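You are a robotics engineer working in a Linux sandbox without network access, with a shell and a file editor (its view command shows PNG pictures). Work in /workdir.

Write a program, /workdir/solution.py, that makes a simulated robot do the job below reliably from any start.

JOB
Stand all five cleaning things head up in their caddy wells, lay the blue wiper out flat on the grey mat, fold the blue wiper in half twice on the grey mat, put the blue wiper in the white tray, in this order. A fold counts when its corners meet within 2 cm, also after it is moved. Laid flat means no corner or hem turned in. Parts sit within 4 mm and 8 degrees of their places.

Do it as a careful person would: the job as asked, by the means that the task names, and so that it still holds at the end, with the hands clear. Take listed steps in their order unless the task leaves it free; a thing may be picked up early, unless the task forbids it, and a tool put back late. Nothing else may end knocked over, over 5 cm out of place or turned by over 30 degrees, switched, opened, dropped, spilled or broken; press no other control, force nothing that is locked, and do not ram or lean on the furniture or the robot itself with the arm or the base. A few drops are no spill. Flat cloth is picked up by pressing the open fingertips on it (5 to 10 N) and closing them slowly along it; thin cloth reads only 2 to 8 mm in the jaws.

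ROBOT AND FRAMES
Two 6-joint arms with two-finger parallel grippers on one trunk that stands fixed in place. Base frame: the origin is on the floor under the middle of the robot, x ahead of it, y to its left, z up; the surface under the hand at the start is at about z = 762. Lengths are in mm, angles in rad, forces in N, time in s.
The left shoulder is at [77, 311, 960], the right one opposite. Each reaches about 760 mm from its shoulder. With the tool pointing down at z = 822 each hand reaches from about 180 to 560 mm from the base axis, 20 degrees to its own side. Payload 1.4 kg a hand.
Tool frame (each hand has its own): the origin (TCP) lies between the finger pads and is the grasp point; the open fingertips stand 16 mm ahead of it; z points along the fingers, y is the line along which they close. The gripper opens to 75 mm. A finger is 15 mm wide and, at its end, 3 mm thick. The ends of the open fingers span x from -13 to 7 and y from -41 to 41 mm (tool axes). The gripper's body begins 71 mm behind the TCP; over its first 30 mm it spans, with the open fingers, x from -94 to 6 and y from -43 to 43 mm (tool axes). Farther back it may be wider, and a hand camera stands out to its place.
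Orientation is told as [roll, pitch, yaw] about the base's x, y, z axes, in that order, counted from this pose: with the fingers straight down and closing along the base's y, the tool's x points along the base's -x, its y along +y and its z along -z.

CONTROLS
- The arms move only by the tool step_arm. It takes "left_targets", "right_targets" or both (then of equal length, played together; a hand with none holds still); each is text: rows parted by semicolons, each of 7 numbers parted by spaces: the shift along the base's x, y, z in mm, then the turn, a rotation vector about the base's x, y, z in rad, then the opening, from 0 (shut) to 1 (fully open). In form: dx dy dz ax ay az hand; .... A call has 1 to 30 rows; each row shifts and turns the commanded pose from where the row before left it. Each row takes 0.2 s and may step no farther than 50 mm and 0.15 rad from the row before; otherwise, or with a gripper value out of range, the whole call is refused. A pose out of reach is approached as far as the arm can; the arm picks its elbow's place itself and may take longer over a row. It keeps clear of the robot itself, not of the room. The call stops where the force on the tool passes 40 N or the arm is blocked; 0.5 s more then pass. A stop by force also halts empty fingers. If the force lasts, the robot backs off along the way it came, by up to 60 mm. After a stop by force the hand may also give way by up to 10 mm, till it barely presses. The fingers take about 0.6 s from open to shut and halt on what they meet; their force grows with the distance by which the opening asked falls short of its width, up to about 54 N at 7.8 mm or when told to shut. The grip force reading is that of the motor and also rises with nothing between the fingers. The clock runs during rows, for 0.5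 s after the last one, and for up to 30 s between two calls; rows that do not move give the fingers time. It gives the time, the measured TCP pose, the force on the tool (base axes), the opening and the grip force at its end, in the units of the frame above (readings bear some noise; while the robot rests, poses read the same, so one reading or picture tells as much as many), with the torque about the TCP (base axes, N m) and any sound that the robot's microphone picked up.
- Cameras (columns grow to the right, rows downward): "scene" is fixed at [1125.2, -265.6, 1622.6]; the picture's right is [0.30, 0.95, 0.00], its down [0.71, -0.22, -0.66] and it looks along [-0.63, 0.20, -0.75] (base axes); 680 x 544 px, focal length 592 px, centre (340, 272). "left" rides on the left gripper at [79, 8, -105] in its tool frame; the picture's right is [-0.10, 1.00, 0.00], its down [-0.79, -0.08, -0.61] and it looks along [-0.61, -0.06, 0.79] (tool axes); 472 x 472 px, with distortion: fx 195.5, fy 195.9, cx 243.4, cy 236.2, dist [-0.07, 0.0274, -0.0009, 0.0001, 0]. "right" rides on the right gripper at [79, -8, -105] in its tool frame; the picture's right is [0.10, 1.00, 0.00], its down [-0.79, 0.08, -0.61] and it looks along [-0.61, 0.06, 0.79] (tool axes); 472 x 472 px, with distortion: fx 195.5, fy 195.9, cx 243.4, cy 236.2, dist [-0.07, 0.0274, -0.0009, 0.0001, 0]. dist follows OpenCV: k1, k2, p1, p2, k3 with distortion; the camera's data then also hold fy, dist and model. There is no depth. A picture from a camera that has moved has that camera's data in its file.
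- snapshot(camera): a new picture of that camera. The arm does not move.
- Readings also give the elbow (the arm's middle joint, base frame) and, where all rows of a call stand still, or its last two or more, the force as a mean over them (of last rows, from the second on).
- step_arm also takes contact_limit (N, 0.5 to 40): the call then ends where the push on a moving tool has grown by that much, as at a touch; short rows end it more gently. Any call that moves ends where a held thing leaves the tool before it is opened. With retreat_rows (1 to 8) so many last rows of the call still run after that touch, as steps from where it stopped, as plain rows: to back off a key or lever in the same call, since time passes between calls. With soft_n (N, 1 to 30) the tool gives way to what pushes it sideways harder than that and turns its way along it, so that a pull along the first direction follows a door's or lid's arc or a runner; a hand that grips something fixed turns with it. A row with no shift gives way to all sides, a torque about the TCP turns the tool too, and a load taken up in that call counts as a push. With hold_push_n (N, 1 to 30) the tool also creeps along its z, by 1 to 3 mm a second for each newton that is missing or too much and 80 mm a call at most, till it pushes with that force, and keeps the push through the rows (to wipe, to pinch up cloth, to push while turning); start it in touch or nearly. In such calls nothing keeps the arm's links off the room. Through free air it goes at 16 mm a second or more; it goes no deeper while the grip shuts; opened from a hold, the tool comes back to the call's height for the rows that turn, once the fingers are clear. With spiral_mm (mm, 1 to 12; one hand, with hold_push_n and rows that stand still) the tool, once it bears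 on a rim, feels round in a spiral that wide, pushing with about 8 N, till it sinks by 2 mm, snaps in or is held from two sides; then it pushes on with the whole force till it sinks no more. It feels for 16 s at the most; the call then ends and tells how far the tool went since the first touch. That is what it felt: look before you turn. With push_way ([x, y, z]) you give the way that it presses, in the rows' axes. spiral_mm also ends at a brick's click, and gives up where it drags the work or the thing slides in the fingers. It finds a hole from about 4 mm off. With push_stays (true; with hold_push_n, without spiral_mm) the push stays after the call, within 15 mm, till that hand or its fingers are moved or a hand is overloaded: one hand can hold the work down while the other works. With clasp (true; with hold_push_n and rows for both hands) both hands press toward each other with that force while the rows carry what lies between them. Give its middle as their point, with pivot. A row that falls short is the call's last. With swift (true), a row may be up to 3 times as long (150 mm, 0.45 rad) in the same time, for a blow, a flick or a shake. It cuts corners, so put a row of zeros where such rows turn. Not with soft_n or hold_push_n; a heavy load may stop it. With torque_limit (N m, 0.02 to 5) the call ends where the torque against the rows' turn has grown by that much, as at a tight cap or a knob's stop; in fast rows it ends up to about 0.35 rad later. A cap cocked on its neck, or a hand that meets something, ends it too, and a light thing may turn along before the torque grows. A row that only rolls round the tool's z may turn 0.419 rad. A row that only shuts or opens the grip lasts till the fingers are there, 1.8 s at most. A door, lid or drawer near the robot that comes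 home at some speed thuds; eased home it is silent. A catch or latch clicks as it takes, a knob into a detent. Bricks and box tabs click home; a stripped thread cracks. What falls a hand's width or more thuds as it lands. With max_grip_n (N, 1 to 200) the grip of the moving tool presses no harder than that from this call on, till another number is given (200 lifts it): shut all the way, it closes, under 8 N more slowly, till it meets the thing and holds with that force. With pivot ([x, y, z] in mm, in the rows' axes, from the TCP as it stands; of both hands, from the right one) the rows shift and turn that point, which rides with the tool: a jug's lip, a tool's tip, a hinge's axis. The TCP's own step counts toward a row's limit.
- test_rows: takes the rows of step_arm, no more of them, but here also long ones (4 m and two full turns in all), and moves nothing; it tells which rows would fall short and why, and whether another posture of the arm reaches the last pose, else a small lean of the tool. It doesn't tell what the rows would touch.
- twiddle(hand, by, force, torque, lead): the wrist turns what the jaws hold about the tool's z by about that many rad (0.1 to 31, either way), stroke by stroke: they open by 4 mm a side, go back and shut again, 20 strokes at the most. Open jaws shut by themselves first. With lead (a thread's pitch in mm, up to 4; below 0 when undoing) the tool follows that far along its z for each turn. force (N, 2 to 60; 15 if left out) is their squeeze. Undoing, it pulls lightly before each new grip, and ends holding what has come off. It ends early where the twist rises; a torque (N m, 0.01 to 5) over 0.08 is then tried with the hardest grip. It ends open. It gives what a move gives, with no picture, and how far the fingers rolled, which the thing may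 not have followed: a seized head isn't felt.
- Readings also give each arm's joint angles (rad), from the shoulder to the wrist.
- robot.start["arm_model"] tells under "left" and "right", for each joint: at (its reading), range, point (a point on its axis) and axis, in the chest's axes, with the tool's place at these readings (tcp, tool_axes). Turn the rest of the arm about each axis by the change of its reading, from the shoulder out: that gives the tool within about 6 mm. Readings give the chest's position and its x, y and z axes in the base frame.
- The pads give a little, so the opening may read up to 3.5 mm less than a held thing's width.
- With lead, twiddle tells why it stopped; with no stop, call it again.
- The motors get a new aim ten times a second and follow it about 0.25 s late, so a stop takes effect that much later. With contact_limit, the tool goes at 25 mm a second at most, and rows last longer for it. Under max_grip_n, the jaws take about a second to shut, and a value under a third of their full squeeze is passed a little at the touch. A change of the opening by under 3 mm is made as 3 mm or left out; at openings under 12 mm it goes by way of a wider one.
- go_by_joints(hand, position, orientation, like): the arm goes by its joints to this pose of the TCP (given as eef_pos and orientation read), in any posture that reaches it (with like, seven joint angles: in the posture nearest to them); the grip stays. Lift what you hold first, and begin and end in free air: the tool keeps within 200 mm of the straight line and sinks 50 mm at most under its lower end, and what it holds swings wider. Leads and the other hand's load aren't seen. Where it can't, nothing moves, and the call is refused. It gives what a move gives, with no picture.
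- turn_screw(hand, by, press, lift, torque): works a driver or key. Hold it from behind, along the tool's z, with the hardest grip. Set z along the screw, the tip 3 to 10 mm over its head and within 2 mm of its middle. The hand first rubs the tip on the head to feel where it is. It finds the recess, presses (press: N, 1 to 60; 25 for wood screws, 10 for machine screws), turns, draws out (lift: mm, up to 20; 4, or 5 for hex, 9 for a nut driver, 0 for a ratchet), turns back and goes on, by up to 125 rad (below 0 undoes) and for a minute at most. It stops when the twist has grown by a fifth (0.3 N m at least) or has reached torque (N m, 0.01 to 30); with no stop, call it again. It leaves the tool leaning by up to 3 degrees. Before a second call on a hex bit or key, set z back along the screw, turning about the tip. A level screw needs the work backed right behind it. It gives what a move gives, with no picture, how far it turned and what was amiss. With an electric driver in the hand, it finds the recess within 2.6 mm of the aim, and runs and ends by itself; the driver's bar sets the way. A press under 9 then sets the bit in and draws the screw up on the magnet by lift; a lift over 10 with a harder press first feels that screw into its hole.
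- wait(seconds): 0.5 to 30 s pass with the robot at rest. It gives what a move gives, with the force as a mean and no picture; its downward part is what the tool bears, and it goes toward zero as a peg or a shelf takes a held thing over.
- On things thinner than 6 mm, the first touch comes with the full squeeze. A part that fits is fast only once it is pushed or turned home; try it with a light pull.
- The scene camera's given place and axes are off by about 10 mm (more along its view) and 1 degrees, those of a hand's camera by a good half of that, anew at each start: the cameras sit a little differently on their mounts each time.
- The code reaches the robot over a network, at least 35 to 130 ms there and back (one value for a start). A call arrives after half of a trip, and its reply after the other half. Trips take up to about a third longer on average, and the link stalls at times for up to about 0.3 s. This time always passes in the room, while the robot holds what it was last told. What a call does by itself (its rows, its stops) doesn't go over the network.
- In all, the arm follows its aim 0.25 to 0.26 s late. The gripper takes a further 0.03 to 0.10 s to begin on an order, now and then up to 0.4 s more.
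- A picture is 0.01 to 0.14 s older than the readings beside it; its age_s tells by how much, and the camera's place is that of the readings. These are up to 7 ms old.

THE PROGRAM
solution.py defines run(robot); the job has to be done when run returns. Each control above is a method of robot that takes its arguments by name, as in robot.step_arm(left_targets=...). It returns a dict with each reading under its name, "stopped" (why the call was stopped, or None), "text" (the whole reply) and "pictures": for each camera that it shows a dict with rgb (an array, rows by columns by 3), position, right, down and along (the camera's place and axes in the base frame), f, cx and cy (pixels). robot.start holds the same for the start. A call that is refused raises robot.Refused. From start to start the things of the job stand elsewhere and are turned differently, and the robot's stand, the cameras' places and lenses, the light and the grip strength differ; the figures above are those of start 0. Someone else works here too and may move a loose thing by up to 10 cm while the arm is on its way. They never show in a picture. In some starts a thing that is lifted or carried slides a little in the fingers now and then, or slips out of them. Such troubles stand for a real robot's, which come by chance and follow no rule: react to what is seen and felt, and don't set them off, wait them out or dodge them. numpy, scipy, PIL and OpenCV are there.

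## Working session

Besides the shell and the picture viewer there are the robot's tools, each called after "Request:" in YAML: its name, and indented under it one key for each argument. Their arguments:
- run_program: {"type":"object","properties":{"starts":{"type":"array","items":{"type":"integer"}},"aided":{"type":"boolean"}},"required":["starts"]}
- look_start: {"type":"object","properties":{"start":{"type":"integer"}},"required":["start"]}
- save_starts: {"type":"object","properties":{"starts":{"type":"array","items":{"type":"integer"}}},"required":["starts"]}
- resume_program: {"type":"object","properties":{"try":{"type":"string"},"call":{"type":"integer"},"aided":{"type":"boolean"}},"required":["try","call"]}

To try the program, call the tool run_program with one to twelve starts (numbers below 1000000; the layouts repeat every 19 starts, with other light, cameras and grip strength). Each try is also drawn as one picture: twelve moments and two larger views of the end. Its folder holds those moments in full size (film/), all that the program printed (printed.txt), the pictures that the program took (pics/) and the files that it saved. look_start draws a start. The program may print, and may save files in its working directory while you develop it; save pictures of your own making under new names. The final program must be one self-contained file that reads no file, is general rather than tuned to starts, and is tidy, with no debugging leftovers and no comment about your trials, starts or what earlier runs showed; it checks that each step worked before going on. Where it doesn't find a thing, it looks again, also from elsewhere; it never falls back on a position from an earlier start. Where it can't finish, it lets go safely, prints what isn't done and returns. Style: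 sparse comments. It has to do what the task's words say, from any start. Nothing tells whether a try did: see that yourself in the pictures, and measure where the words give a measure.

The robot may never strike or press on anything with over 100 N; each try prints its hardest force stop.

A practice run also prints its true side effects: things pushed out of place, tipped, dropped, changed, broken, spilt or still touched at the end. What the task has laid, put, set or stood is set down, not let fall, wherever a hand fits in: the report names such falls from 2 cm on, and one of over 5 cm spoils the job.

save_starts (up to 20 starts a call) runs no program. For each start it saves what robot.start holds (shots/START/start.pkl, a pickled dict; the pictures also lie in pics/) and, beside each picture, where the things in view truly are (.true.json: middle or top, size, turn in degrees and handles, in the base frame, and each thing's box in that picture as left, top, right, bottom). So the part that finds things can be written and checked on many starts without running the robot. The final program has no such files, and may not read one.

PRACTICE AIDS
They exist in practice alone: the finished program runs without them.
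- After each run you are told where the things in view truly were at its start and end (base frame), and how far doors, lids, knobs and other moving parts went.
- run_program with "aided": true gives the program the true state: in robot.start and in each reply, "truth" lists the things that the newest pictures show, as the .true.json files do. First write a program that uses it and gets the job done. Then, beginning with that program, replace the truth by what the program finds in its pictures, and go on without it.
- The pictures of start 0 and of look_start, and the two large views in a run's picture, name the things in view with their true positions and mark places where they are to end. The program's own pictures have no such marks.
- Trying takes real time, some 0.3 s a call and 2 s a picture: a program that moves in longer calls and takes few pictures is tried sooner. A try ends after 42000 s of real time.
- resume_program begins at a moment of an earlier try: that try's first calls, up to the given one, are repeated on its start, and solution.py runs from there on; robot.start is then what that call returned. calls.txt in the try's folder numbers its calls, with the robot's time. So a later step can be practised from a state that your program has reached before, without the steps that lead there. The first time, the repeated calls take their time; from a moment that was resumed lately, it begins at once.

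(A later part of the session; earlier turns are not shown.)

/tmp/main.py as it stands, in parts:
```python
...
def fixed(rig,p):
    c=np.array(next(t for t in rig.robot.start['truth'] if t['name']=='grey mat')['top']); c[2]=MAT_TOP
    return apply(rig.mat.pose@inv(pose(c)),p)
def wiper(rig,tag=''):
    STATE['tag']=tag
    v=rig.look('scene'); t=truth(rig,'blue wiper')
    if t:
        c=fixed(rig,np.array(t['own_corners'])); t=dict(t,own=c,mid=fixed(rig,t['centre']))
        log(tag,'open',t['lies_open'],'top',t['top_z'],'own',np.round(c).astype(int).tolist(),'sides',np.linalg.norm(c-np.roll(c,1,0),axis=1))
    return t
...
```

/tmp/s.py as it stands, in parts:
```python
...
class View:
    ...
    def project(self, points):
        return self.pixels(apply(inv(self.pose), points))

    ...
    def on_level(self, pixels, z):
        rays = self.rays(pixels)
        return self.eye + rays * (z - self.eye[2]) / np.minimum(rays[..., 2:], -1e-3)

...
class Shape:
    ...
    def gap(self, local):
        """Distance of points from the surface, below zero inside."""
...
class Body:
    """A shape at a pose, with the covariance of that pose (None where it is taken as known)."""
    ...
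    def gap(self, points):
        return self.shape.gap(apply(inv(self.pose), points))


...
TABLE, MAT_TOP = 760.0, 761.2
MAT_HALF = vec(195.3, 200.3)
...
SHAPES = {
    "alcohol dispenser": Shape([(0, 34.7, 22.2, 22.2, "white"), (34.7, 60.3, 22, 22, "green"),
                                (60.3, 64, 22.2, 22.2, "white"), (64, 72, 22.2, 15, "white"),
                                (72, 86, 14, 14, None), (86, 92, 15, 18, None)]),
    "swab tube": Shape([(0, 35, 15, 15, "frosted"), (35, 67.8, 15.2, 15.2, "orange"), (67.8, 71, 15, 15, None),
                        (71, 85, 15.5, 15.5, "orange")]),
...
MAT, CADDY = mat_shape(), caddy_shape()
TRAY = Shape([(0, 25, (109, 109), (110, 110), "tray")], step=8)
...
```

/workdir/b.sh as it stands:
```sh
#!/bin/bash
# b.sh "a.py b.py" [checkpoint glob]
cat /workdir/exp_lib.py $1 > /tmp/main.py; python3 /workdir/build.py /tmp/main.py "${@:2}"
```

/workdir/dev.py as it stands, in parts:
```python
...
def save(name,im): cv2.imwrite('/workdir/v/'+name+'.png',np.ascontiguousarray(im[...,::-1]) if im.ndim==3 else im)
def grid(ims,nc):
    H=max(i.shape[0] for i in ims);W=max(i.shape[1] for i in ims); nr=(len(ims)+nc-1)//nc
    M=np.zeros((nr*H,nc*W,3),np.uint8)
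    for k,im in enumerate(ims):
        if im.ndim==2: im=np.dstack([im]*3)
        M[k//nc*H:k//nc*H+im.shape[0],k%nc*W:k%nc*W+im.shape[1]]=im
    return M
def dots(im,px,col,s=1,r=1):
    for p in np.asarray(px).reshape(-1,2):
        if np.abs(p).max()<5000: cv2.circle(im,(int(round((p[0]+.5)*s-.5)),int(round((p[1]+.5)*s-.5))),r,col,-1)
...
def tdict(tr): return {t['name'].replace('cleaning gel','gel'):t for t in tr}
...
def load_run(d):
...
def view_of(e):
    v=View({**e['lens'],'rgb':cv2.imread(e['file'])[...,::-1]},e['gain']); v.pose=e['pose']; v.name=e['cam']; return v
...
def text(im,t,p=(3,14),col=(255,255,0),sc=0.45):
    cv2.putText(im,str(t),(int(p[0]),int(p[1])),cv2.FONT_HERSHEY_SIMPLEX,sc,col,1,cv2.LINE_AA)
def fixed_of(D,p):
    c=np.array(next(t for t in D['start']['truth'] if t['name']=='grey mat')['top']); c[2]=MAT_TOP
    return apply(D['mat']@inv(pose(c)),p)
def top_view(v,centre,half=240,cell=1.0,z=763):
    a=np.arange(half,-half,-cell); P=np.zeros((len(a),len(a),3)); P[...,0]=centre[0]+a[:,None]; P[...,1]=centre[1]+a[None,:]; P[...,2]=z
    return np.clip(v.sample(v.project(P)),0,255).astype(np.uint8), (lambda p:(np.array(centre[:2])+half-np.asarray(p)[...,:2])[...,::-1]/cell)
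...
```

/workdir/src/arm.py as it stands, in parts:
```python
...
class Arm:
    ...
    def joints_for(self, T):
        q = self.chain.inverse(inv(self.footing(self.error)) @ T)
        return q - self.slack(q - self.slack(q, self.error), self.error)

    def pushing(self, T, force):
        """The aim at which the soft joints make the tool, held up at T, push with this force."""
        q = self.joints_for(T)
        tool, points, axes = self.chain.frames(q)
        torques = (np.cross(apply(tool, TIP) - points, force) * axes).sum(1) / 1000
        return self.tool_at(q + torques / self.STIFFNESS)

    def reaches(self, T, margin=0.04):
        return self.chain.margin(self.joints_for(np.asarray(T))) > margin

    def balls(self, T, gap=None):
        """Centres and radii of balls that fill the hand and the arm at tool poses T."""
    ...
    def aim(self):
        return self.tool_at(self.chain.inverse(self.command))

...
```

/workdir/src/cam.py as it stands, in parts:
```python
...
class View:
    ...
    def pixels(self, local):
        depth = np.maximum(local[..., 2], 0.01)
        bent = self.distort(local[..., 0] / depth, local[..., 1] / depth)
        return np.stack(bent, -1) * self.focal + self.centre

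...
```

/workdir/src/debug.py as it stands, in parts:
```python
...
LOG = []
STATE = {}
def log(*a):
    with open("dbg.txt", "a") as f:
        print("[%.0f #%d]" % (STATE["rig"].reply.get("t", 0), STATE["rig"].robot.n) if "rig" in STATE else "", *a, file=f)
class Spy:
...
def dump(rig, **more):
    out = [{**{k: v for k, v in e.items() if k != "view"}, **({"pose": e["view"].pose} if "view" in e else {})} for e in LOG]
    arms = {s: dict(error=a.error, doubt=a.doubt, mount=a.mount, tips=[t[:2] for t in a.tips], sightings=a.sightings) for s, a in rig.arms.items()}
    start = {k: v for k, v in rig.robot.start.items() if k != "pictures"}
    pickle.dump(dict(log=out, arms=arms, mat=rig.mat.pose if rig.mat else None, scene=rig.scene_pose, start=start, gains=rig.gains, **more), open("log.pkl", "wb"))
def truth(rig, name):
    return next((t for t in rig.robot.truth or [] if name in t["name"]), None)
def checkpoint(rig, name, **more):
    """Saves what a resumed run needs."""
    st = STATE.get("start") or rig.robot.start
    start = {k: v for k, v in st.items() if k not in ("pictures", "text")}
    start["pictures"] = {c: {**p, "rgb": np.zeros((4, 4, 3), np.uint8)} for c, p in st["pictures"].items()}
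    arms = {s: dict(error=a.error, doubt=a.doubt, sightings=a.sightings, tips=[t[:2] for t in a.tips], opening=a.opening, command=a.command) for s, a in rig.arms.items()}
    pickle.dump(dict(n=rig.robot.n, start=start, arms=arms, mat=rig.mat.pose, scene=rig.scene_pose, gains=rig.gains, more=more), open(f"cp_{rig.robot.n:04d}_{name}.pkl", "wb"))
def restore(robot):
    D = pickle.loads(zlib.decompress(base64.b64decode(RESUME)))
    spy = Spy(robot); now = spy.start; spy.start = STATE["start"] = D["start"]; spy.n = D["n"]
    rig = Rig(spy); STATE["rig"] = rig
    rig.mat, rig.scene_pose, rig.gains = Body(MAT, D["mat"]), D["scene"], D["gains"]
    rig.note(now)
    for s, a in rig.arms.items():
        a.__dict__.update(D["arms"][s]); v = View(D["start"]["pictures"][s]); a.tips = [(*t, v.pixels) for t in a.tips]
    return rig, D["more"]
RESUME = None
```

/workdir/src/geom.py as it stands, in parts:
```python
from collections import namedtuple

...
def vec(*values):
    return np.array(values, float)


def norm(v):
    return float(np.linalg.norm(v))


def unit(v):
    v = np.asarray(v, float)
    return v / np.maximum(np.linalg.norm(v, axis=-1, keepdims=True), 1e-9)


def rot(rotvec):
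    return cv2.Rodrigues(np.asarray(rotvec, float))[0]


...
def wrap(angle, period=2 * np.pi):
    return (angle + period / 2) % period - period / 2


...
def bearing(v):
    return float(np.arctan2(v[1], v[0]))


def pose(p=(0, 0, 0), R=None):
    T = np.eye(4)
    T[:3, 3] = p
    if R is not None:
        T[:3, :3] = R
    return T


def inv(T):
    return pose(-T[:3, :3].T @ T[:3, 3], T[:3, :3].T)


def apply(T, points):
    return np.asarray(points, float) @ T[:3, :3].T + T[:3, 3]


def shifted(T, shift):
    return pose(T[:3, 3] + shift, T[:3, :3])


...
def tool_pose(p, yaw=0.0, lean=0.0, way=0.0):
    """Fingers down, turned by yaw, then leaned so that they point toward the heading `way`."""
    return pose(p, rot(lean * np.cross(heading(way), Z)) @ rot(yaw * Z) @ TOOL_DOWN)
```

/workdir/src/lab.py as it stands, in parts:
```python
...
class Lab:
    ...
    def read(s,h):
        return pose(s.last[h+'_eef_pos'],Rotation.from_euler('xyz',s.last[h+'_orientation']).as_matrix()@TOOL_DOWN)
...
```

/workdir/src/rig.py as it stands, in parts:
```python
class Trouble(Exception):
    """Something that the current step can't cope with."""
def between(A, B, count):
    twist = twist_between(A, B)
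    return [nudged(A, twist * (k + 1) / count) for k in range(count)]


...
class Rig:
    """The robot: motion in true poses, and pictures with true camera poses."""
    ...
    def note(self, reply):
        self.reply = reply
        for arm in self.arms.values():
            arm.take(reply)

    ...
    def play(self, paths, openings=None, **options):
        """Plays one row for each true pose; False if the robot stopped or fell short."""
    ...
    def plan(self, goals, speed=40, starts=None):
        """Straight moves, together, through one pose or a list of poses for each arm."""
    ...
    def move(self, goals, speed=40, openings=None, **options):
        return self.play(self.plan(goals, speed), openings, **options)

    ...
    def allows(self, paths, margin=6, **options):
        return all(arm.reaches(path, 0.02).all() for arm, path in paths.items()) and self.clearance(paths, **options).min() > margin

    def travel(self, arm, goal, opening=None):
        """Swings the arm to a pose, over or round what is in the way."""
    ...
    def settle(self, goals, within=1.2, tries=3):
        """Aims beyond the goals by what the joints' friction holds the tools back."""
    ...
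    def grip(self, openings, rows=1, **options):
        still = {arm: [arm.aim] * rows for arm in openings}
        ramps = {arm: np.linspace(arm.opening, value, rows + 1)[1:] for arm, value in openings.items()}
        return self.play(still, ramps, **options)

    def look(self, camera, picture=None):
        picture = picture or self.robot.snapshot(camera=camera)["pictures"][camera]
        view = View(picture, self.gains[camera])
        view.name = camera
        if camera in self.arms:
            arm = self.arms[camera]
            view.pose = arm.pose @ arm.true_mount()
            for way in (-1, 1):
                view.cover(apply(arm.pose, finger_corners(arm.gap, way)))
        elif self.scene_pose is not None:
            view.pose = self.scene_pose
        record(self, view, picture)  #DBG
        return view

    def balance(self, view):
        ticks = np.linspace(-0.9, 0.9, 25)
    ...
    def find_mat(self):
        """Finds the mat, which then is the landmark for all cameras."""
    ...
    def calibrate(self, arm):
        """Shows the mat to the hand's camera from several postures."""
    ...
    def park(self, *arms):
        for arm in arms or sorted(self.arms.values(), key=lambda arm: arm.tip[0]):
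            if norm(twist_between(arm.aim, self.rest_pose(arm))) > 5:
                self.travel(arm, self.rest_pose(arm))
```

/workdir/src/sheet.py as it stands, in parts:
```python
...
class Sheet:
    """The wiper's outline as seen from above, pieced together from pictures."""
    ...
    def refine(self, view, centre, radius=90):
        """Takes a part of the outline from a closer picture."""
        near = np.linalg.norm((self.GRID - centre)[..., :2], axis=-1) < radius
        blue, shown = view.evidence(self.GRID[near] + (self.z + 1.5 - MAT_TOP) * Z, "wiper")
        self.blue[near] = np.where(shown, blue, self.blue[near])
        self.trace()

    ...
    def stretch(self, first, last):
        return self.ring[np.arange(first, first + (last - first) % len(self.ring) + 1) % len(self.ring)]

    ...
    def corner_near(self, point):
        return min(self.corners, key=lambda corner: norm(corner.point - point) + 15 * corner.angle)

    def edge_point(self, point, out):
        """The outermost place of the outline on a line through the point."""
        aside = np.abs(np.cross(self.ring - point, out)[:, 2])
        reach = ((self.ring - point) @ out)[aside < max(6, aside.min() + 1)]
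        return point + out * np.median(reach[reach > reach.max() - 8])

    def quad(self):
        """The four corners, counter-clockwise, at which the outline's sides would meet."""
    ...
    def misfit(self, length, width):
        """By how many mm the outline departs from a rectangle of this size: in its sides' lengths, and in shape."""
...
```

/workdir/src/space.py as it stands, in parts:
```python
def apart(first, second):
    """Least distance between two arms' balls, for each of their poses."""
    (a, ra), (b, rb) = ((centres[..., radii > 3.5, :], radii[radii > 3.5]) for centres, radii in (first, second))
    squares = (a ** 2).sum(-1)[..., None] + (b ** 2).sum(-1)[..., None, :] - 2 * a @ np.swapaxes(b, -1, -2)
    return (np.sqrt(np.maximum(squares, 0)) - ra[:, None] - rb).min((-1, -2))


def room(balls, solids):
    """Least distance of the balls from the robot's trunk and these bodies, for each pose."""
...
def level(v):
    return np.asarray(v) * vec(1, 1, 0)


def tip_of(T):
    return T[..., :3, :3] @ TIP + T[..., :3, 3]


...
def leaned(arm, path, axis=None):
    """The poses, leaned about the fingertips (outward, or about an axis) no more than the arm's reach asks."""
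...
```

View /workdir/v/a.png

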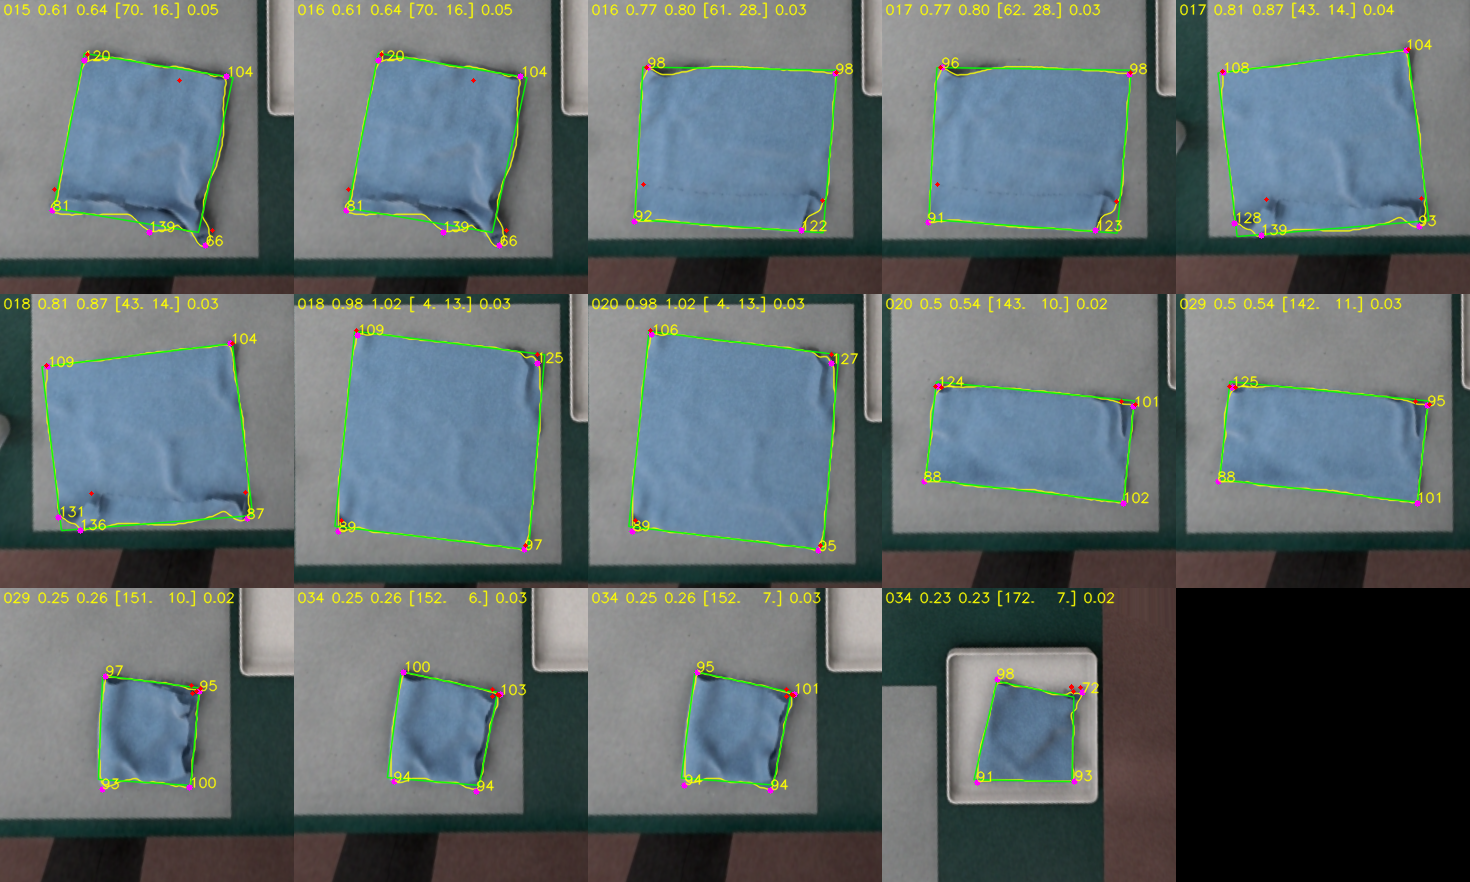

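```bash
cd /workdir; python3 - <<'E'
s=open('/workdir/src/cam.py').read()
s+='''
    def cover_balls(self, centres, radii):
        for local, radius in zip(apply(inv(self.pose), centres), radii):
            if local[2] > 0.3 * norm(local):
                size = self.focal[0] * (radius + 6) * norm(local) / local[2] ** 2
                cv2.circle(self.covered, tuple(int(round(v)) for v in self.pixels(local)), int(size) + 1, 1.0, -1)
'''
open('/workdir/src/cam.py','w').write(s)
s=open('/workdir/src/rig.py').read()
s=s.replace('''            view.pose = self.scene_pose
''','''            view.pose = self.scene_pose
        for arm in self.arms.values():
            if arm.side != camera and self.scene_pose is not None:
                view.cover_balls(*arm.balls(arm.pose))
''')
open('/workdir/src/rig.py','w').write(s)
E
cat > src/cloth.py <<'E'
SIDE = 294.0
# The fingertips close along `out`; with a share of 1 only the finger on that side travels.
Pinch = namedtuple("Pinch", "point out width share force tilt", defaults=(0.0, 8.5, 0.0))


def upright(yaw):
    return tool_pose((0, 0, 0), yaw)


def yaw_of(T):
    return bearing(level(T[:3, 1])) - np.pi / 2


class Wiper:
    """Spreads, folds and puts away the blue wiper."""

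    def __init__(self, rig):
        self.rig, self.left, self.right = rig, rig.left, rig.right
        self.mat = rig.mat.pose[:3, 3]
        self.sheet, self.holds = None, {}

    def survey(self, z=MAT_TOP):
        self.rig.park()
        STATE["tag"] = "survey"  #DBG
        self.sheet = Sheet(self.rig.look("scene"), [body for name, body in self.rig.solids.items() if name != "tray"], z)
        report(self)  #DBG
        return self.sheet

    def stances(self, arm, pinch, yaws):
        """Ways for this hand to make the pinch, best first: cost and the poses above, at and after it."""
        found = []
        for yaw in yaws or bearing(pinch.out) + vec(-1, 1) * np.pi / 2:
            for lean in (0, 0.1, -0.1, 0.2, -0.2, 0.3, -0.3, 0.4, -0.4, 0.5, 0.6, 0.7):
                T = at_tip(pinch.point, rot(pinch.tilt * np.cross(Z, pinch.out)) @ tool_pose((0, 0, 0), yaw, lean, yaw)[:3, :3])
                poses = np.array([shifted(T, 65 * Z), T, shifted(T, -pinch.out * pinch.share * pinch.width / 2)])
                if arm.reaches(poses, 0.08).all() and room(arm.balls(poses, pinch.width), self.rig.solids.values()).min() > 8:
                    found.append((abs(lean) + 0.1 * abs(arm.joints_for(T)[5]), poses))
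        return sorted(found, key=lambda stance: stance[0])

    def choose(self, pinches, yaws=None):
        options = [[(cost, arm, poses) for cost, poses in self.stances(arm, pinch, yaws)] for arm, pinch in pinches.items()]
        for choice in sorted(itertools.product(*options), key=lambda choice: sum(option[0] for option in choice)):
            if len(choice) == 1 or apart(*(arm.balls(poses, 45) for _, arm, poses in choice)).min() > 22:
                return {arm: poses for _, arm, poses in choice}
        return None

    def take(self, aim, yaws=None, radius=90):
        """Pinches the wiper up where aim(sheet) says, after a second look from just above."""
        rig, pinches = self.rig, aim(self.sheet)
        poses = self.choose(pinches, yaws)
        if not poses:
            raise Trouble("the hands can't get at the blue wiper")
        for arm, pinch in pinches.items():
            rig.travel(arm, poses[arm][0], pinch.width / 75)
        STATE["tag"] = "hover"  #DBG
        for arm, pinch in pinches.items():
            self.sheet.refine(rig.look(arm.side), pinch.point, radius)
        planned, pinches = pinches, aim(self.sheet)
        log("refined", [pinches[arm].point - planned[arm].point for arm in pinches])  #DBG
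        poses = {arm: (self.choose({arm: pinch}, [yaw_of(poses[arm][1])]) or {}).get(arm) if False else
                 np.array([shifted(T, pinch.point - planned[arm].point) for T in poses[arm]]) for arm, pinch in pinches.items()}
        if any(norm(pinches[arm].point - planned[arm].point) > 35 for arm in pinches) or not rig.allows(poses, 3):
            raise Trouble("the blue wiper isn't where it was seen")
        above = {arm: shifted(poses[arm][1], 12 * Z) for arm in poses}
        rig.move(above, 20)
        rig.settle(above, 2.0, 2)
        slips = {arm: level(tip_of(arm.aim) - tip_of(above[arm])) for arm in poses}
        pushes = {arm: [shifted(arm.pushing(T, -pinch.force * Z), slips[arm]) for T in [poses[arm][1], *between(*poses[arm][1:], 7)]]
                  for arm, pinch in pinches.items()}
        rig.move({arm: [shifted(poses[arm][1], slips[arm]), pushes[arm][0]] for arm in poses}, 8)
        STATE["tag"] = "pressed"; [(rig.look(arm.side), log("pressed", arm.side, arm.tip - pinches[arm].point, arm.force)) for arm in poses]  #DBG
        rig.play({arm: path[1:] for arm, path in pushes.items()}, {arm: np.linspace(arm.opening, 0, 8)[1:] for arm in poses})
        rig.grip({arm: 0.0 for arm in poses})
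        rig.move({arm: shifted(poses[arm][2], 25 * Z) for arm in poses}, 12)
        STATE["tag"] = "lifted"; [(rig.look(arm.side), log("lifted", arm.side, "GAP", arm.gap)) for arm in poses]  #DBG
        self.holds = {arm: (pinches[arm], poses[arm][2]) for arm in poses}
        self.check_holds()

    def check_holds(self):
        if any(arm.gap < 0.5 for arm in self.holds):
            raise Trouble("the fingers don't hold the blue wiper")

    def route(self, goals, speed=20, axis=None, starts=None):
        return {arm: leaned(arm, path, axis) for arm, path in self.rig.plan(goals, speed, starts).items()}

    def carry(self, goals, speed=20, axis=None):
        paths = self.route(goals, speed, axis)
        if not self.rig.allows(paths, 0):
            raise Trouble("there is no room to carry the blue wiper")
        if not self.rig.play(paths):
            raise Trouble("the arms were stopped with the blue wiper")
        self.check_holds()

    def first_allowed(self, options, axis=None):
        """The first of these lists of poses that the arms can follow."""
        for goals in options:
            if self.rig.allows(self.route(goals, 45, axis, {arm: poses[0] for arm, poses in goals.items()}), 10):
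                return goals
        raise Trouble("there is no room to lay the blue wiper down")

    def unpinch(self, force=4.0):
        """Opens the fingers along the surface, which draws the pleat between them flat again."""
        rig, paths, openings = self.rig, {}, {}
        for arm, (pinch, taken) in self.holds.items():
            out = unit(level(arm.aim[:3, :3] @ taken[:3, :3].T @ pinch.out))
            down = shifted(arm.aim, (pinch.point[2] - tip_of(arm.aim)[2]) * Z)
            paths[arm] = [arm.pushing(shifted(down, out * pinch.share * pinch.width * k / 16), -force * Z) for k in (0, 0, *range(9))]
            openings[arm] = np.r_[0, 0, np.linspace(0, pinch.width / 75, 9)]
        rig.play(paths, openings)
        STATE["tag"] = "opened"; [rig.look(arm.side) for arm in paths]  #DBG
        self.withdraw()

    def withdraw(self):
        self.rig.play(self.route({arm: shifted(arm.aim, 60 * Z) for arm in self.holds}, 15))
        self.holds = {}

    def let_go(self):
        """Lowers whatever the hands still hold and opens them."""
        if self.holds:
            holding = [arm for arm in self.holds if arm.gap > 0.5]
            for rest in (10, 40, 90) * bool(holding):
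                paths = self.route({arm: shifted(arm.aim, (MAT_TOP + rest - arm.tip[2]) * Z) for arm in holding}, 25)
                if self.rig.allows(paths, 0):
                    self.rig.play(paths)
                    break
            self.rig.grip({arm: 0.5 for arm in self.holds}, 3)
            self.withdraw()

    def tighten(self, axis, slack=14):
        """Moves the hands apart until the cloth between them is taut; gives their distance."""
        for _ in range(14):
            way = unit(level(self.left.tip - self.right.tip))
            self.carry({arm: shifted(arm.aim, way * arm.sign * 8) for arm in self.holds}, axis=axis)
            span = norm(self.left.tip - self.right.tip)
            if norm(tip_of(self.left.aim) - tip_of(self.right.aim)) - span > slack:
                break
        log("span %.0f" % span, self.left.force, self.right.force)  #DBG
        return span

    def drag_out(self):
        """Lifts the heap by its most leftward tip and trails it out over the mat."""
        arm = self.right
        tips = sorted(self.sheet.corners, key=lambda corner: 15 * corner.angle - corner.point[1])
        tip = next((corner for corner in tips if self.choose({arm: self.at_tip(corner)})), tips[0])
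        judge(self, "drag", tip.point)  #DBG
        self.take(lambda sheet: {arm: self.at_tip(sheet.corner_near(tip.point))})
        facing = upright(np.clip(wrap(yaw_of(arm.aim)), -0.6, 1.8))
        lays = self.first_allowed({arm: [at_tip(self.mat + vec(x, y - back, z), facing) for back, z in ((400, 330), (100, 40), (60, 20), (0, 6))]}
                                  for y in (130, 100, 70, 40) for x in (-80, -110, -50))
        self.carry({arm: [shifted(arm.aim, 80 * Z), *lays[arm]]}, 25)
        self.unpinch()
        return [tip_of(lays[arm][-1])] * 2

    @staticmethod
    def at_tip(corner):
        return Pinch(corner.point + 32 * corner.inward, np.cross(Z, corner.inward), 50)

    def lay(self, way, axis):
        """Hangs the wiper taut between the hands and draws it down on the mat, going ahead (1) or back (-1)."""
        turn = np.pi / 2 - bearing(self.left.tip - self.right.tip)
        yaws = {arm: np.clip(wrap(yaw_of(arm.aim) + turn) * -arm.sign, -1.2, 1.9) * -arm.sign for arm in self.holds}
        poses = lambda spots, span: {arm: [at_tip(spot + arm.sign * span / 2 * Y, upright(yaws[arm])) for spot in spots] for arm in yaws}
        hanging = poses([vec(400, self.mat[1] - 15, MAT_TOP + 325)], norm(self.left.tip - self.right.tip))
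        self.carry({arm: shifted(arm.aim, 100 * Z) for arm in yaws}, 25)
        self.carry(hanging, 25, axis)
        span = self.tighten(axis)
        STATE["tag"] = "hang"; self.rig.look("scene")  #DBG
        steps = lambda drag: ((SIDE + drag, SIDE + 12), (drag + 20, 40), (drag - 20, 20), (0, 6))
        lays = self.first_allowed((poses([self.place(dx, dy) + vec(way * (SIDE / 2 - 10 - back), 0, z) for back, z in steps(drag)], span)
                                   for drag in (80, 55) for dx, dy in ((0, 0), (15, 0), (-15, 0), (0, -15), (30, 0), (-30, 0), (-15, -25), (15, -25))), axis)
        self.carry(lays, 20, axis)
        STATE["tag"] = "down"; self.rig.look("scene")  #DBG
        self.unpinch()
        return [tip_of(path[-1]) for path in lays.values()]

    def place(self, dx=0, dy=0):
        """Where on the mat the wiper is to lie: within easy reach, and away from the caddy."""
        caddy = self.rig.solids["caddy"]
        crowded = caddy.gap(self.mat + np.outer(np.linspace(-150, 150, 7), X) + vec(0, SIDE / 2, 10)).min() < 110
        return self.mat + vec(np.clip(430 - self.mat[0], -15, 15) + dx, (-18 if crowded else np.clip(-self.mat[1], -12, 12)) + dy, 0)

    def lay_by_tips(self, first, second):
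        ends = dict(zip((self.right, self.left), sorted((first, second), key=lambda point: point[1])))
        judge(self, "tips", *ends.values())  #DBG
        self.take(lambda sheet: {arm: self.at_tip(sheet.corner_near(point)) for arm, point in ends.items()})
        return self.lay(-1, None)

    def at_hem(self, sheet, first, second):
        """Pinches for two corners that follow each other counter-clockwise."""
        first, second = (sheet.corner_near(point).point for point in (first, second))
        along = unit(second - first)
        pinches = []
        for corner, out in ((first, -along), (second, along)):
            edge = sheet.edge_point(corner - out * 31, np.cross(along, Z))
            pinches.append(Pinch(edge + 11 * np.cross(Z, along), out, 45, 1.0))
        return dict(zip((self.right, self.left), pinches if along[1] > 0 else pinches[::-1]))

    def lay_by_hem(self, first, second):
        along = second - first
        judge(self, "hem", first, second)  #DBG
        self.take(lambda sheet: self.at_hem(sheet, first, second), [bearing(along * np.sign(along[1])) - np.pi / 2])
        return self.lay(np.sign(along[1]), Y)

    def hems(self, held):
        """Pairs of corners that may be the ends of a hem, the likeliest first. Those that trailed are true corners."""
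        sheet, found = self.sheet, []
        lag = lambda points: np.linalg.norm(points - np.mean(held, 0), axis=-1) if norm(held[0] - held[1]) < 1 else np.abs(points[..., 0] - held[0][0])
        for a, b in itertools.permutations(sheet.corners, 2):
            along, edge = b.point - a.point, sheet.stretch(a.index, b.index)
            bulge = np.cross(edge - a.point, unit(along))[:, 2]
            if 170 < norm(along) < SIDE + 30 and len(edge) * sheet.CELL < 1.4 * norm(along) and abs(unit(along)[1]) > 0.4:
                lags = lag(sheet.ring).max() - lag(np.array([a.point, b.point]))
                cost = (abs(norm(along) - SIDE) / 50 + bulge.max() / 15 - bulge.min() / 40 + lags.min() / 30 + lags.max() / 200
                        + sum(max(0, corner.angle - 1.7) for corner in (a, b)) * 2)
                found.append((cost, a.point, b.point))
        return sorted(found, key=lambda hem: hem[0])

    def on_mat(self, margin=0):
        return (np.abs(apply(inv(self.rig.mat.pose), self.sheet.ring)[:, :2]) < MAT_HALF - margin).all()

    def lies_flat(self):
        size, shape = self.sheet.misfit(SIDE, SIDE)
        return size < 10 and shape < 12 and self.on_mat()

    def spread(self):
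        held, lays = None, 0
        for _ in range(7):
            sheet = self.survey()
            if self.lies_flat():
                return
            checkpoint(self.rig, "spread", held=held, lays=lays)  #DBG
            try:
                hems = [hem for hem in self.hems(held) if self.choose(self.at_hem(sheet, *hem[1:]), [bearing((hem[2] - hem[1]) * np.sign((hem[2] - hem[1])[1])) - np.pi / 2])] if lays > 1 else []
                log("hems", [(round(h[0], 1), h[1][:2], h[2][:2]) for h in hems[:3]])  #DBG
                if hems:
                    held = self.lay_by_hem(*hems[0][1:])
                elif lays == 1:
                    trailing = max(sheet.corners, key=lambda corner: norm(corner.point - held[0]))
                    leading = max(sheet.corners, key=lambda corner: norm(corner.point - trailing.point))
                    held = self.lay_by_tips(trailing.point, leading.point)
                else:
                    held, lays = self.drag_out(), 0
                lays += 1
            except Trouble as trouble:
                log("TROUBLE", trouble)  #DBG
                self.let_go()
                lays = 0
        raise Trouble("the blue wiper could not be laid flat")
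E
python3 - <<'E'
s=open('/workdir/src/cloth.py').read()
s=s.replace('''        poses = {arm: (self.choose({arm: pinch}, [yaw_of(poses[arm][1])]) or {}).get(arm) if False else
                 np.array([shifted(T, pinch.point - planned[arm].point) for T in poses[arm]]) for arm, pinch in pinches.items()}
''','''        poses = {arm: np.array([shifted(T, pinch.point - planned[arm].point) for T in poses[arm]]) for arm, pinch in pinches.items()}
''')
open('/workdir/src/cloth.py','w').write(s)
s=open('/workdir/src/debug.py').read()
s=s.replace('RESUME = None','''def fixed(rig, p):
    c = np.array(next(t for t in rig.robot.start['truth'] if t['name'] == 'grey mat')['top']); c[2] = MAT_TOP
    return apply(rig.mat.pose @ inv(pose(c)), p)
def own_corners(rig):
    t = truth(rig, 'blue wiper')
    return t and fixed(rig, np.array(t['own_corners']))
def report(w):
    t = truth(w.rig, 'blue wiper'); S = w.sheet
    if not t: return log('SURVEY area %.2f' % (S.area / SIDE ** 2), np.array(S.misfit(SIDE, SIDE)))
    c = STATE['own'] = own_corners(w.rig); d = np.linalg.norm(c[:, None] - c, axis=2); q = S.quad()
    log('SURVEY open', t['lies_open'], 'area %.2f' % (S.area / SIDE ** 2), 'misfit', np.array(S.misfit(SIDE, SIDE)), 'quad', np.linalg.norm(q - np.roll(q, 1, 0), axis=1).round(),
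        'D', d[np.triu_indices(4, 1)].round(), 'z', (c[:, 2] - MAT_TOP).round(), 'top', t['top_z'])
def judge(w, what, *points):
    LOG[-1].setdefault('marks', []).extend(points)
    if 'own' in STATE:
        d = np.linalg.norm((np.array(points)[:, None] - STATE['own'])[..., :2], axis=2); log('CHOICE', what, d.argmin(1), d.min(1).round())
RESUME = None''')
s=s.replace("gains=rig.gains, more=more)","gains=rig.gains, solids={n: b.pose for n, b in rig.solids.items()}, more=more)")
s=s.replace("    rig.note(now)\n","    rig.solids = {n: Body({**SHAPES, 'caddy': CADDY, 'tray': TRAY}[n], T) for n, T in D.get('solids', {}).items()}\n    rig.note(now)\n")
open('/workdir/src/debug.py','w').write(s)
E
sed -i 's/^from collections import namedtuple$/import itertools\nfrom collections import namedtuple/' src/geom.py
echo "geom debug kin cam shape models arm space rig sheet cloth" > parts.txt
cat > exp_lib.py <<'E'
def true_solids(rig):
    for t in rig.robot.start['truth']:
        n={'cleaning caddy':'caddy','white tray':'tray','cleaning gel bottle':'gel bottle'}.get(t['name'],t['name'])
        sh={**SHAPES,'caddy':CADDY,'tray':TRAY}.get(n)
        if sh:
            R=rot(np.radians(t['yaw'])*Z)
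            if t['tilt']>45: R=R@rot(np.pi/2*X)
            rig.solids[n]=Body(sh,pose(fixed(rig,np.array(t['centre']))-R[:,2]*t['size'][2]/2,R))
def setup(robot):
    if RESUME:
        rig,STATE['more']=restore(robot)
        if not rig.solids: true_solids(rig)
        return rig
    rig=Rig(Spy(robot)); rig.find_mat(); true_solids(rig); STATE['more']={}
    rig.park(rig.left)
    for arm in (rig.right,rig.left):
        rig.calibrate(arm); e=arm.error
        log(arm.side,len(arm.sightings),len(arm.tips),np.degrees(e[:6]),e[6:9],np.degrees(e[9:12]),e[12:15],np.degrees(e[15:18]))
        rig.park(arm)
    checkpoint(rig,'cal')
    return rig
def run(robot):
    import traceback
    rig=setup(robot)
    try: main(rig)
    except Exception: log(traceback.format_exc()[-700:]); print('EXCEPTION')
    dump(rig)
E
cat > exp_a.py <<'E'
def main(rig):
    w=Wiper(rig); w.spread(); checkpoint(rig,'flat')
E
./b.sh exp_a.py
```

```text
(no output)
```

Request:
run_program:
  starts: [0,3]
  aided: true

```text
start 0: the program ran to its end; ended at 321 s after 168 calls; force stops 0; side effects: none; picture: runs/035_start0/film.png
truly, at the start (base frame, mm): cleaning caddy middle [390.0, 441.0, 778.0], turned -166.0 degrees; alcohol dispenser middle [415.0, 206.0, 806.0], turned 11.0 degrees; swab tube middle [405.0, 326.0, 803.0], turned 45.0 degrees; flux pen middle [266.0, 281.0, 767.0], turned 1.0 degrees; board brush middle [335.0, 279.0, 776.0], turned 3.0 degrees; cleaning gel bottle middle [536.0, 252.0, 804.0], turned 68.0 degrees; blue wiper middle [356.0, -339.0, 783.0], its own corners [[290.0, -286.0, 769.0], [348.0, -405.0, 761.0], [368.0, -409.0, 761.0], [383.0, -223.0, 763.0]], 27% lying open; grey mat top [455.0, -50.0, 762.0], turned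 -90.0 degrees; wiper tray top [600.0, -375.0, 764.0], turned -90.0 degrees; white tray middle [600.0, -375.0, 772.0], turned -90.0 degrees
truly, at the end (base frame, mm): cleaning caddy middle [390.0, 441.0, 778.0], turned -166.0 degrees; alcohol dispenser middle [415.0, 206.0, 806.0], turned 11.0 degrees; swab tube middle [405.0, 326.0, 803.0], turned 45.0 degrees; flux pen middle [266.0, 281.0, 767.0], turned 1.0 degrees; board brush middle [335.0, 279.0, 776.0], turned 3.0 degrees; cleaning gel bottle middle [536.0, 252.0, 804.0], turned 68.0 degrees; blue wiper middle [339.0, -87.0, 774.0], its own corners [[403.0, -164.0, 763.0], [306.0, -234.0, 763.0], [315.0, -169.0, 763.0], [341.0, 107.0, 763.0]], 39% lying open; grey mat top [455.0, -50.0, 762.0], turned -90.0 degrees; wiper tray top [600.0, -375.0, 764.0], turned -90.0 degrees
EXCEPTION

start 3: the program ran to its end; ended at 315 s after 200 calls; force stops 0; side effects: none; picture: runs/035_start3/film.png
truly, at the start (base frame, mm): cleaning caddy middle [514.0, 508.0, 778.0], turned 103.0 degrees; alcohol dispenser middle [524.0, 282.0, 806.0], turned -141.0 degrees; swab tube middle [414.0, 513.0, 803.0], turned -1.0 degrees; flux pen middle [347.0, 408.0, 767.0], turned 15.0 degrees; board brush middle [293.0, 379.0, 776.0], turned 3.0 degrees; cleaning gel bottle middle [409.0, 344.0, 804.0], turned 85.0 degrees; blue wiper middle [289.0, -260.0, 779.0], its own corners [[230.0, -208.0, 761.0], [260.0, -343.0, 761.0], [331.0, -325.0, 774.0], [337.0, -153.0, 761.0]], 27% lying open; grey mat top [405.0, 50.0, 762.0], turned -90.0 degrees; wiper tray top [628.0, -277.0, 764.0], turned -88.0 degrees
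truly, at the end (base frame, mm): cleaning caddy middle [514.0, 508.0, 778.0], turned 103.0 degrees; alcohol dispenser middle [524.0, 282.0, 806.0], turned -141.0 degrees; swab tube middle [414.0, 513.0, 803.0], turned -1.0 degrees; flux pen middle [347.0, 408.0, 767.0], turned 15.0 degrees; board brush middle [293.0, 379.0, 776.0], turned 3.0 degrees; cleaning gel bottle middle [409.0, 344.0, 804.0], turned 85.0 degrees; blue wiper middle [359.0, 27.0, 771.0], its own corners [[390.0, 76.0, 772.0], [304.0, -119.0, 764.0], [418.0, 84.0, 767.0], [307.0, 165.0, 763.0]], 31% lying open; grey mat top [405.0, 50.0, 762.0], turned -90.0 degrees; wiper tray top [628.0, -277.0, 764.0], turned -88.0 degrees; white tray middle [628.0, -277.0, 772.0], turned -88.0 degrees
EXCEPTION
```

```bash
cd /workdir; for s in 0 3; do grep -v "register\|pressed\|refined" runs/035_start$s/dbg.txt | cut -c1-200; done
```

```text
[32 #24] right 7 8 [ 0.  -0.2  0.2  4.4 -1.2 -0.5] [28.7 22.1 -3.7] [-0.  -0.6  0.2] [ 6.3 -1.5  2.4] [ 0.1  0.2 -0.3]
[68 #46] left 7 7 [ 0.  -0.2 -0.1  0.8  1.3  2.1] [10.5 27.6 -0.8] [-0.1 -0.5 -0.1] [-2.2  2.7  3.9] [-0.5  0.2 -0.3]
[72 #48] SURVEY open 0.27 area 0.30 misfit [174.9  26.1] quad [185. 119. 133. 249.] D [133. 146. 112.  20. 185. 187.] z [ 8. -0. -0.  2.] top 828.0
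[72 #48] hems []
[72 #48] CHOICE drag [3] [1.]
[88 #58] lifted right GAP 1.9
[111 #65] SURVEY open 0.48 area 0.50 misfit [215.6  33.6] quad [ 78. 184. 324. 335.] D [ 99.  56. 279. 140. 358. 225.] z [13.  2.  5. 20.] top 793.0
[111 #65] hems []
[111 #65] CHOICE tips [1 3] [ 1. 16.]
[133 #77] lifted right GAP 1.9
[133 #78] lifted left GAP 2.2
[140 #83] span 329 [ 2.5 -3.7  2.2] [1.7 2.6 1.3]
[166 #94] SURVEY open 0.44 area 0.45 misfit [149.8  27. ] quad [419. 250. 169. 144.] D [109. 180. 277. 259. 384. 251.] z [22.  9.  2. 20.] top 787.0
[166 #94] hems [(np.float64(2.6), array([477.7,  12.7]), array([272.9, 192.4])), (np.float64(2.9), array([ 328.3, -189.3]), array([477.7,  12.7]))]
[166 #94] CHOICE hem [2 3] [ 3. 24.]
[173 #98] TROUBLE the blue wiper isn't where it was seen
[180 #101] SURVEY open 0.44 area 0.45 misfit [201.4  27.2] quad [413. 257. 214.  93.] D [109. 180. 277. 259. 384. 251.] z [22.  9.  2. 20.] top 787.0
[180 #101] hems []
[180 #101] CHOICE drag [3] [19.]
[200 #110] lifted right GAP 1.9
[220 #117] SURVEY open 0.38 area 0.38 misfit [168.9  39.6] quad [233. 153. 381. 125.] D [135. 124. 228. 110. 341. 257.] z [ 2.  4. 11. 20.] top 798.0
[220 #117] hems []
[220 #117] CHOICE tips [1 3] [50. 13.]
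[240 #129] lifted right GAP 2.2
[240 #130] lifted left GAP 1.9
[248 #136] span 335 [ 0.1 -3.7  1.4] [0.5 2.7 0.5]
[269 #147] SURVEY open 0.54 area 0.59 misfit [183.   18.1] quad [328. 111. 230. 287.] D [285. 141. 279. 149. 303. 228.] z [2. 2. 2. 2.] top 796.0
[269 #147] hems [(np.float64(4.0), array([527.2,  30.4]), array([283.4, 152.5])), (np.float64(5.0), array([ 293.8, -139.1]), array([527.2,  30.4])), (np.float64(6.3), array([ 259.7, -111. ]), array([5
[269 #147] CHOICE hem [0 3] [ 1. 10.]
[277 #151] TROUBLE the blue wiper isn't where it was seen
[284 #154] SURVEY open 0.54 area 0.59 misfit [181.8  16.3] quad [327. 112. 231. 285.] D [285. 141. 279. 149. 303. 228.] z [2. 2. 2. 2.] top 796.0
[284 #154] hems []
[284 #154] CHOICE drag [3] [7.]
[300 #163] lifted right GAP 1.5
[321 #168] Traceback (most recent call last):
  File "solution.py", line 1377, in run
    try: main(rig)
         ~~~~^^^^^
  File "solution.py", line 1381, in main
    w=Wiper(rig); w.spread(); checkpoint(rig,'flat')
                  ~~~~~~~~^^
  File "solution.py", line 1350, in spread
    raise Trouble("the blue wiper could not be laid flat")
<run_path>.Trouble: the blue wiper could not be laid flat

[32 #24] right 7 8 [-0.   0.1 -0.4  2.8  1.1  0.6] [ 7.9 24.9 -3.1] [-0.1 -0.8 -0.2] [ 3.9 -1.   1.8] [-0.5 -0.4  0.1]
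[67 #46] left 7 8 [ 0.2 -0.2 -0.1 -0.3  2.  -2. ] [ 3.  23.1 -1.2] [-0.  -0.8 -1.1] [ 2.7  3.5 10.7] [0.2 0.1 0.7]
[71 #48] SURVEY open 0.27 area 0.29 misfit [168.8  24.6] quad [153. 125. 150. 226.] D [138. 155. 120.  74. 205. 173.] z [-0. -0. 13. -0.] top 824.0
[71 #48] hems []
[71 #48] CHOICE drag [3] [5.]
[89 #58] stopped stopped in row 4 (right hand): the held thing left the tool; the commanded pose is now the measured one []
[89 #59] lifted right GAP 0.0
[89 #59] TROUBLE the fingers don't hold the blue wiper
[96 #63] SURVEY open 0.27 area 0.29 misfit [164.2  17.6] quad [151. 130. 152. 223.] D [138. 166. 128.  94. 208. 168.] z [-0. -0.  4. -0.] top 818.0
[96 #63] hems []
[96 #63] CHOICE drag [3] [1.]
[108 #72] lifted right GAP 1.8
[127 #79] SURVEY open 0.4 area 0.43 misfit [182.2  29.3] quad [331. 112. 242. 191.] D [100. 178. 270. 270. 344. 118.] z [ 2. 12.  2. 18.] top 802.0
[127 #79] hems []
[127 #79] CHOICE tips [1 3] [ 5. 15.]
[144 #93] lifted right GAP 1.8
[144 #94] lifted left GAP 2.9
[152 #100] span 315 [ 1.5 -2.9  2.7] [0.3 3.3 1.3]
[174 #111] SURVEY open 0.44 area 0.46 misfit [202.5  23.8] quad [388. 270.  91. 190.] D [271.  56. 255. 289. 364. 203.] z [10. 18.  2.  5.] top 788.0
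[174 #111] hems [(np.float64(2.3), array([ 284. , -124.1]), array([465.4,  84.6])), (np.float64(3.2), array([465.4,  84.6]), array([262.7, 239.2])), (np.float64(7.0), array([ 284. , -124.1]), array([4
[174 #111] CHOICE hem [1 0] [12.  5.]
[190 #125] lifted right GAP 1.8
[190 #126] lifted left GAP 1.8
[192 #127] TROUBLE there is no room to carry the blue wiper
[208 #133] SURVEY open 0.31 area 0.32 misfit [216.2  14.9] quad [319.  78. 186. 184.] D [216.  54. 192. 241. 311. 140.] z [25.  5. 18.  4.] top 796.0
[208 #133] hems []
[208 #133] CHOICE drag [3] [3.]
[221 #140] stopped stopped in row 5 (right hand): the held thing left the tool; the commanded pose is now the measured one []
[223 #143] lifted right GAP 2.5
[248 #150] SURVEY open 0.38 area 0.39 misfit [168.5  23.6] quad [286. 126. 212. 181.] D [150. 120. 232. 226. 323. 112.] z [2. 2. 2. 4.] top 803.0
[248 #150] hems []
[248 #150] CHOICE tips [1 3] [3. 9.]
[264 #163] lifted right GAP 1.8
[264 #164] lifted left GAP 2.9
[271 #170] span 304 [ 2.6 -2.6  1.2] [0.6 3.4 1.4]
[293 #181] SURVEY open 0.44 area 0.46 misfit [262.9  32.9] quad [ 31. 395. 314. 245.] D [270.  60. 250. 267. 328. 190.] z [2. 9. 7. 2.] top 800.0
[293 #181] hems [(np.float64(2.4), array([ 292.2, -115.2]), array([475.2,  91.9])), (np.float64(2.8), array([475.2,  91.9]), array([262.3, 215.4]))]
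[293 #181] CHOICE hem [1 0] [10.  0.]
[309 #195] lifted right GAP 2.2
[309 #196] lifted left GAP 1.4
[311 #197] TROUBLE there is no room to carry the blue wiper
[315 #200] Traceback (most recent call last):
  File "solution.py", line 1377, in run
    try: main(rig)
         ~~~~^^^^^
  File "solution.py", line 1381, in main
    w=Wiper(rig); w.spread(); checkpoint(rig,'flat')
                  ~~~~~~~~^^
  File "solution.py", line 1350, in spread
    raise Trouble("the blue wiper could not be laid flat")
<run_path>.Trouble: the blue wiper could not be laid flat
```

```bash
cd /workdir; cat > sv.py <<'E'
exec(open('dev.py').read())
# sv.py 'run globs' ncols [cell] [tags]: top views of the surveys
ims=[]; cell=float(sys.argv[3]) if len(sys.argv)>3 else 2; tags=(sys.argv[4] if len(sys.argv)>4 else 'survey').split(','); nc=int(sys.argv[2])
for g in sys.argv[1].split():
  for run in sorted(glob.glob('runs/'+g),key=lambda r:(r[:9],len(r),r)):
    if not os.path.exists(run+'/log.pkl'): continue
    D=load_run(run); row=[]
    for e in D['log']:
        if e['cam']=='scene' and e['tag'] in tags:
            v=view_of(e)
            try: S=Sheet(v)
            except Trouble: continue
            im,f=top_view(v,S.middle,half=220,cell=cell); im=np.ascontiguousarray(np.clip(im*1.15,0,255).astype(np.uint8))
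            for p in e.get('marks',[]): cv2.circle(im,tuple(int(x) for x in f(p)),7,(0,255,0),1,cv2.LINE_AA)
            t=tdict(e['truth'] or []).get('blue wiper')
            if t:
                for k,p in enumerate(fixed_of(D,np.array(t['own_corners']))): q=f(v.on_level(v.project(p),763)); dots(im,q,(255,0,0),r=2); text(im,k,q+3,(255,60,60),0.4)
            text(im,f"{run[14:]} #{e['n']} {t['lies_open'] if t else ''}"); row.append(im)
    ims+=row+[row[0]*0]*(-len(row)%nc if os.environ.get('ROWS') else 0) if row else []
save('a',grid(ims,nc))
E
rm -f v/a.png; python3 sv.py '035*' 7
```

```text
(no output)
```

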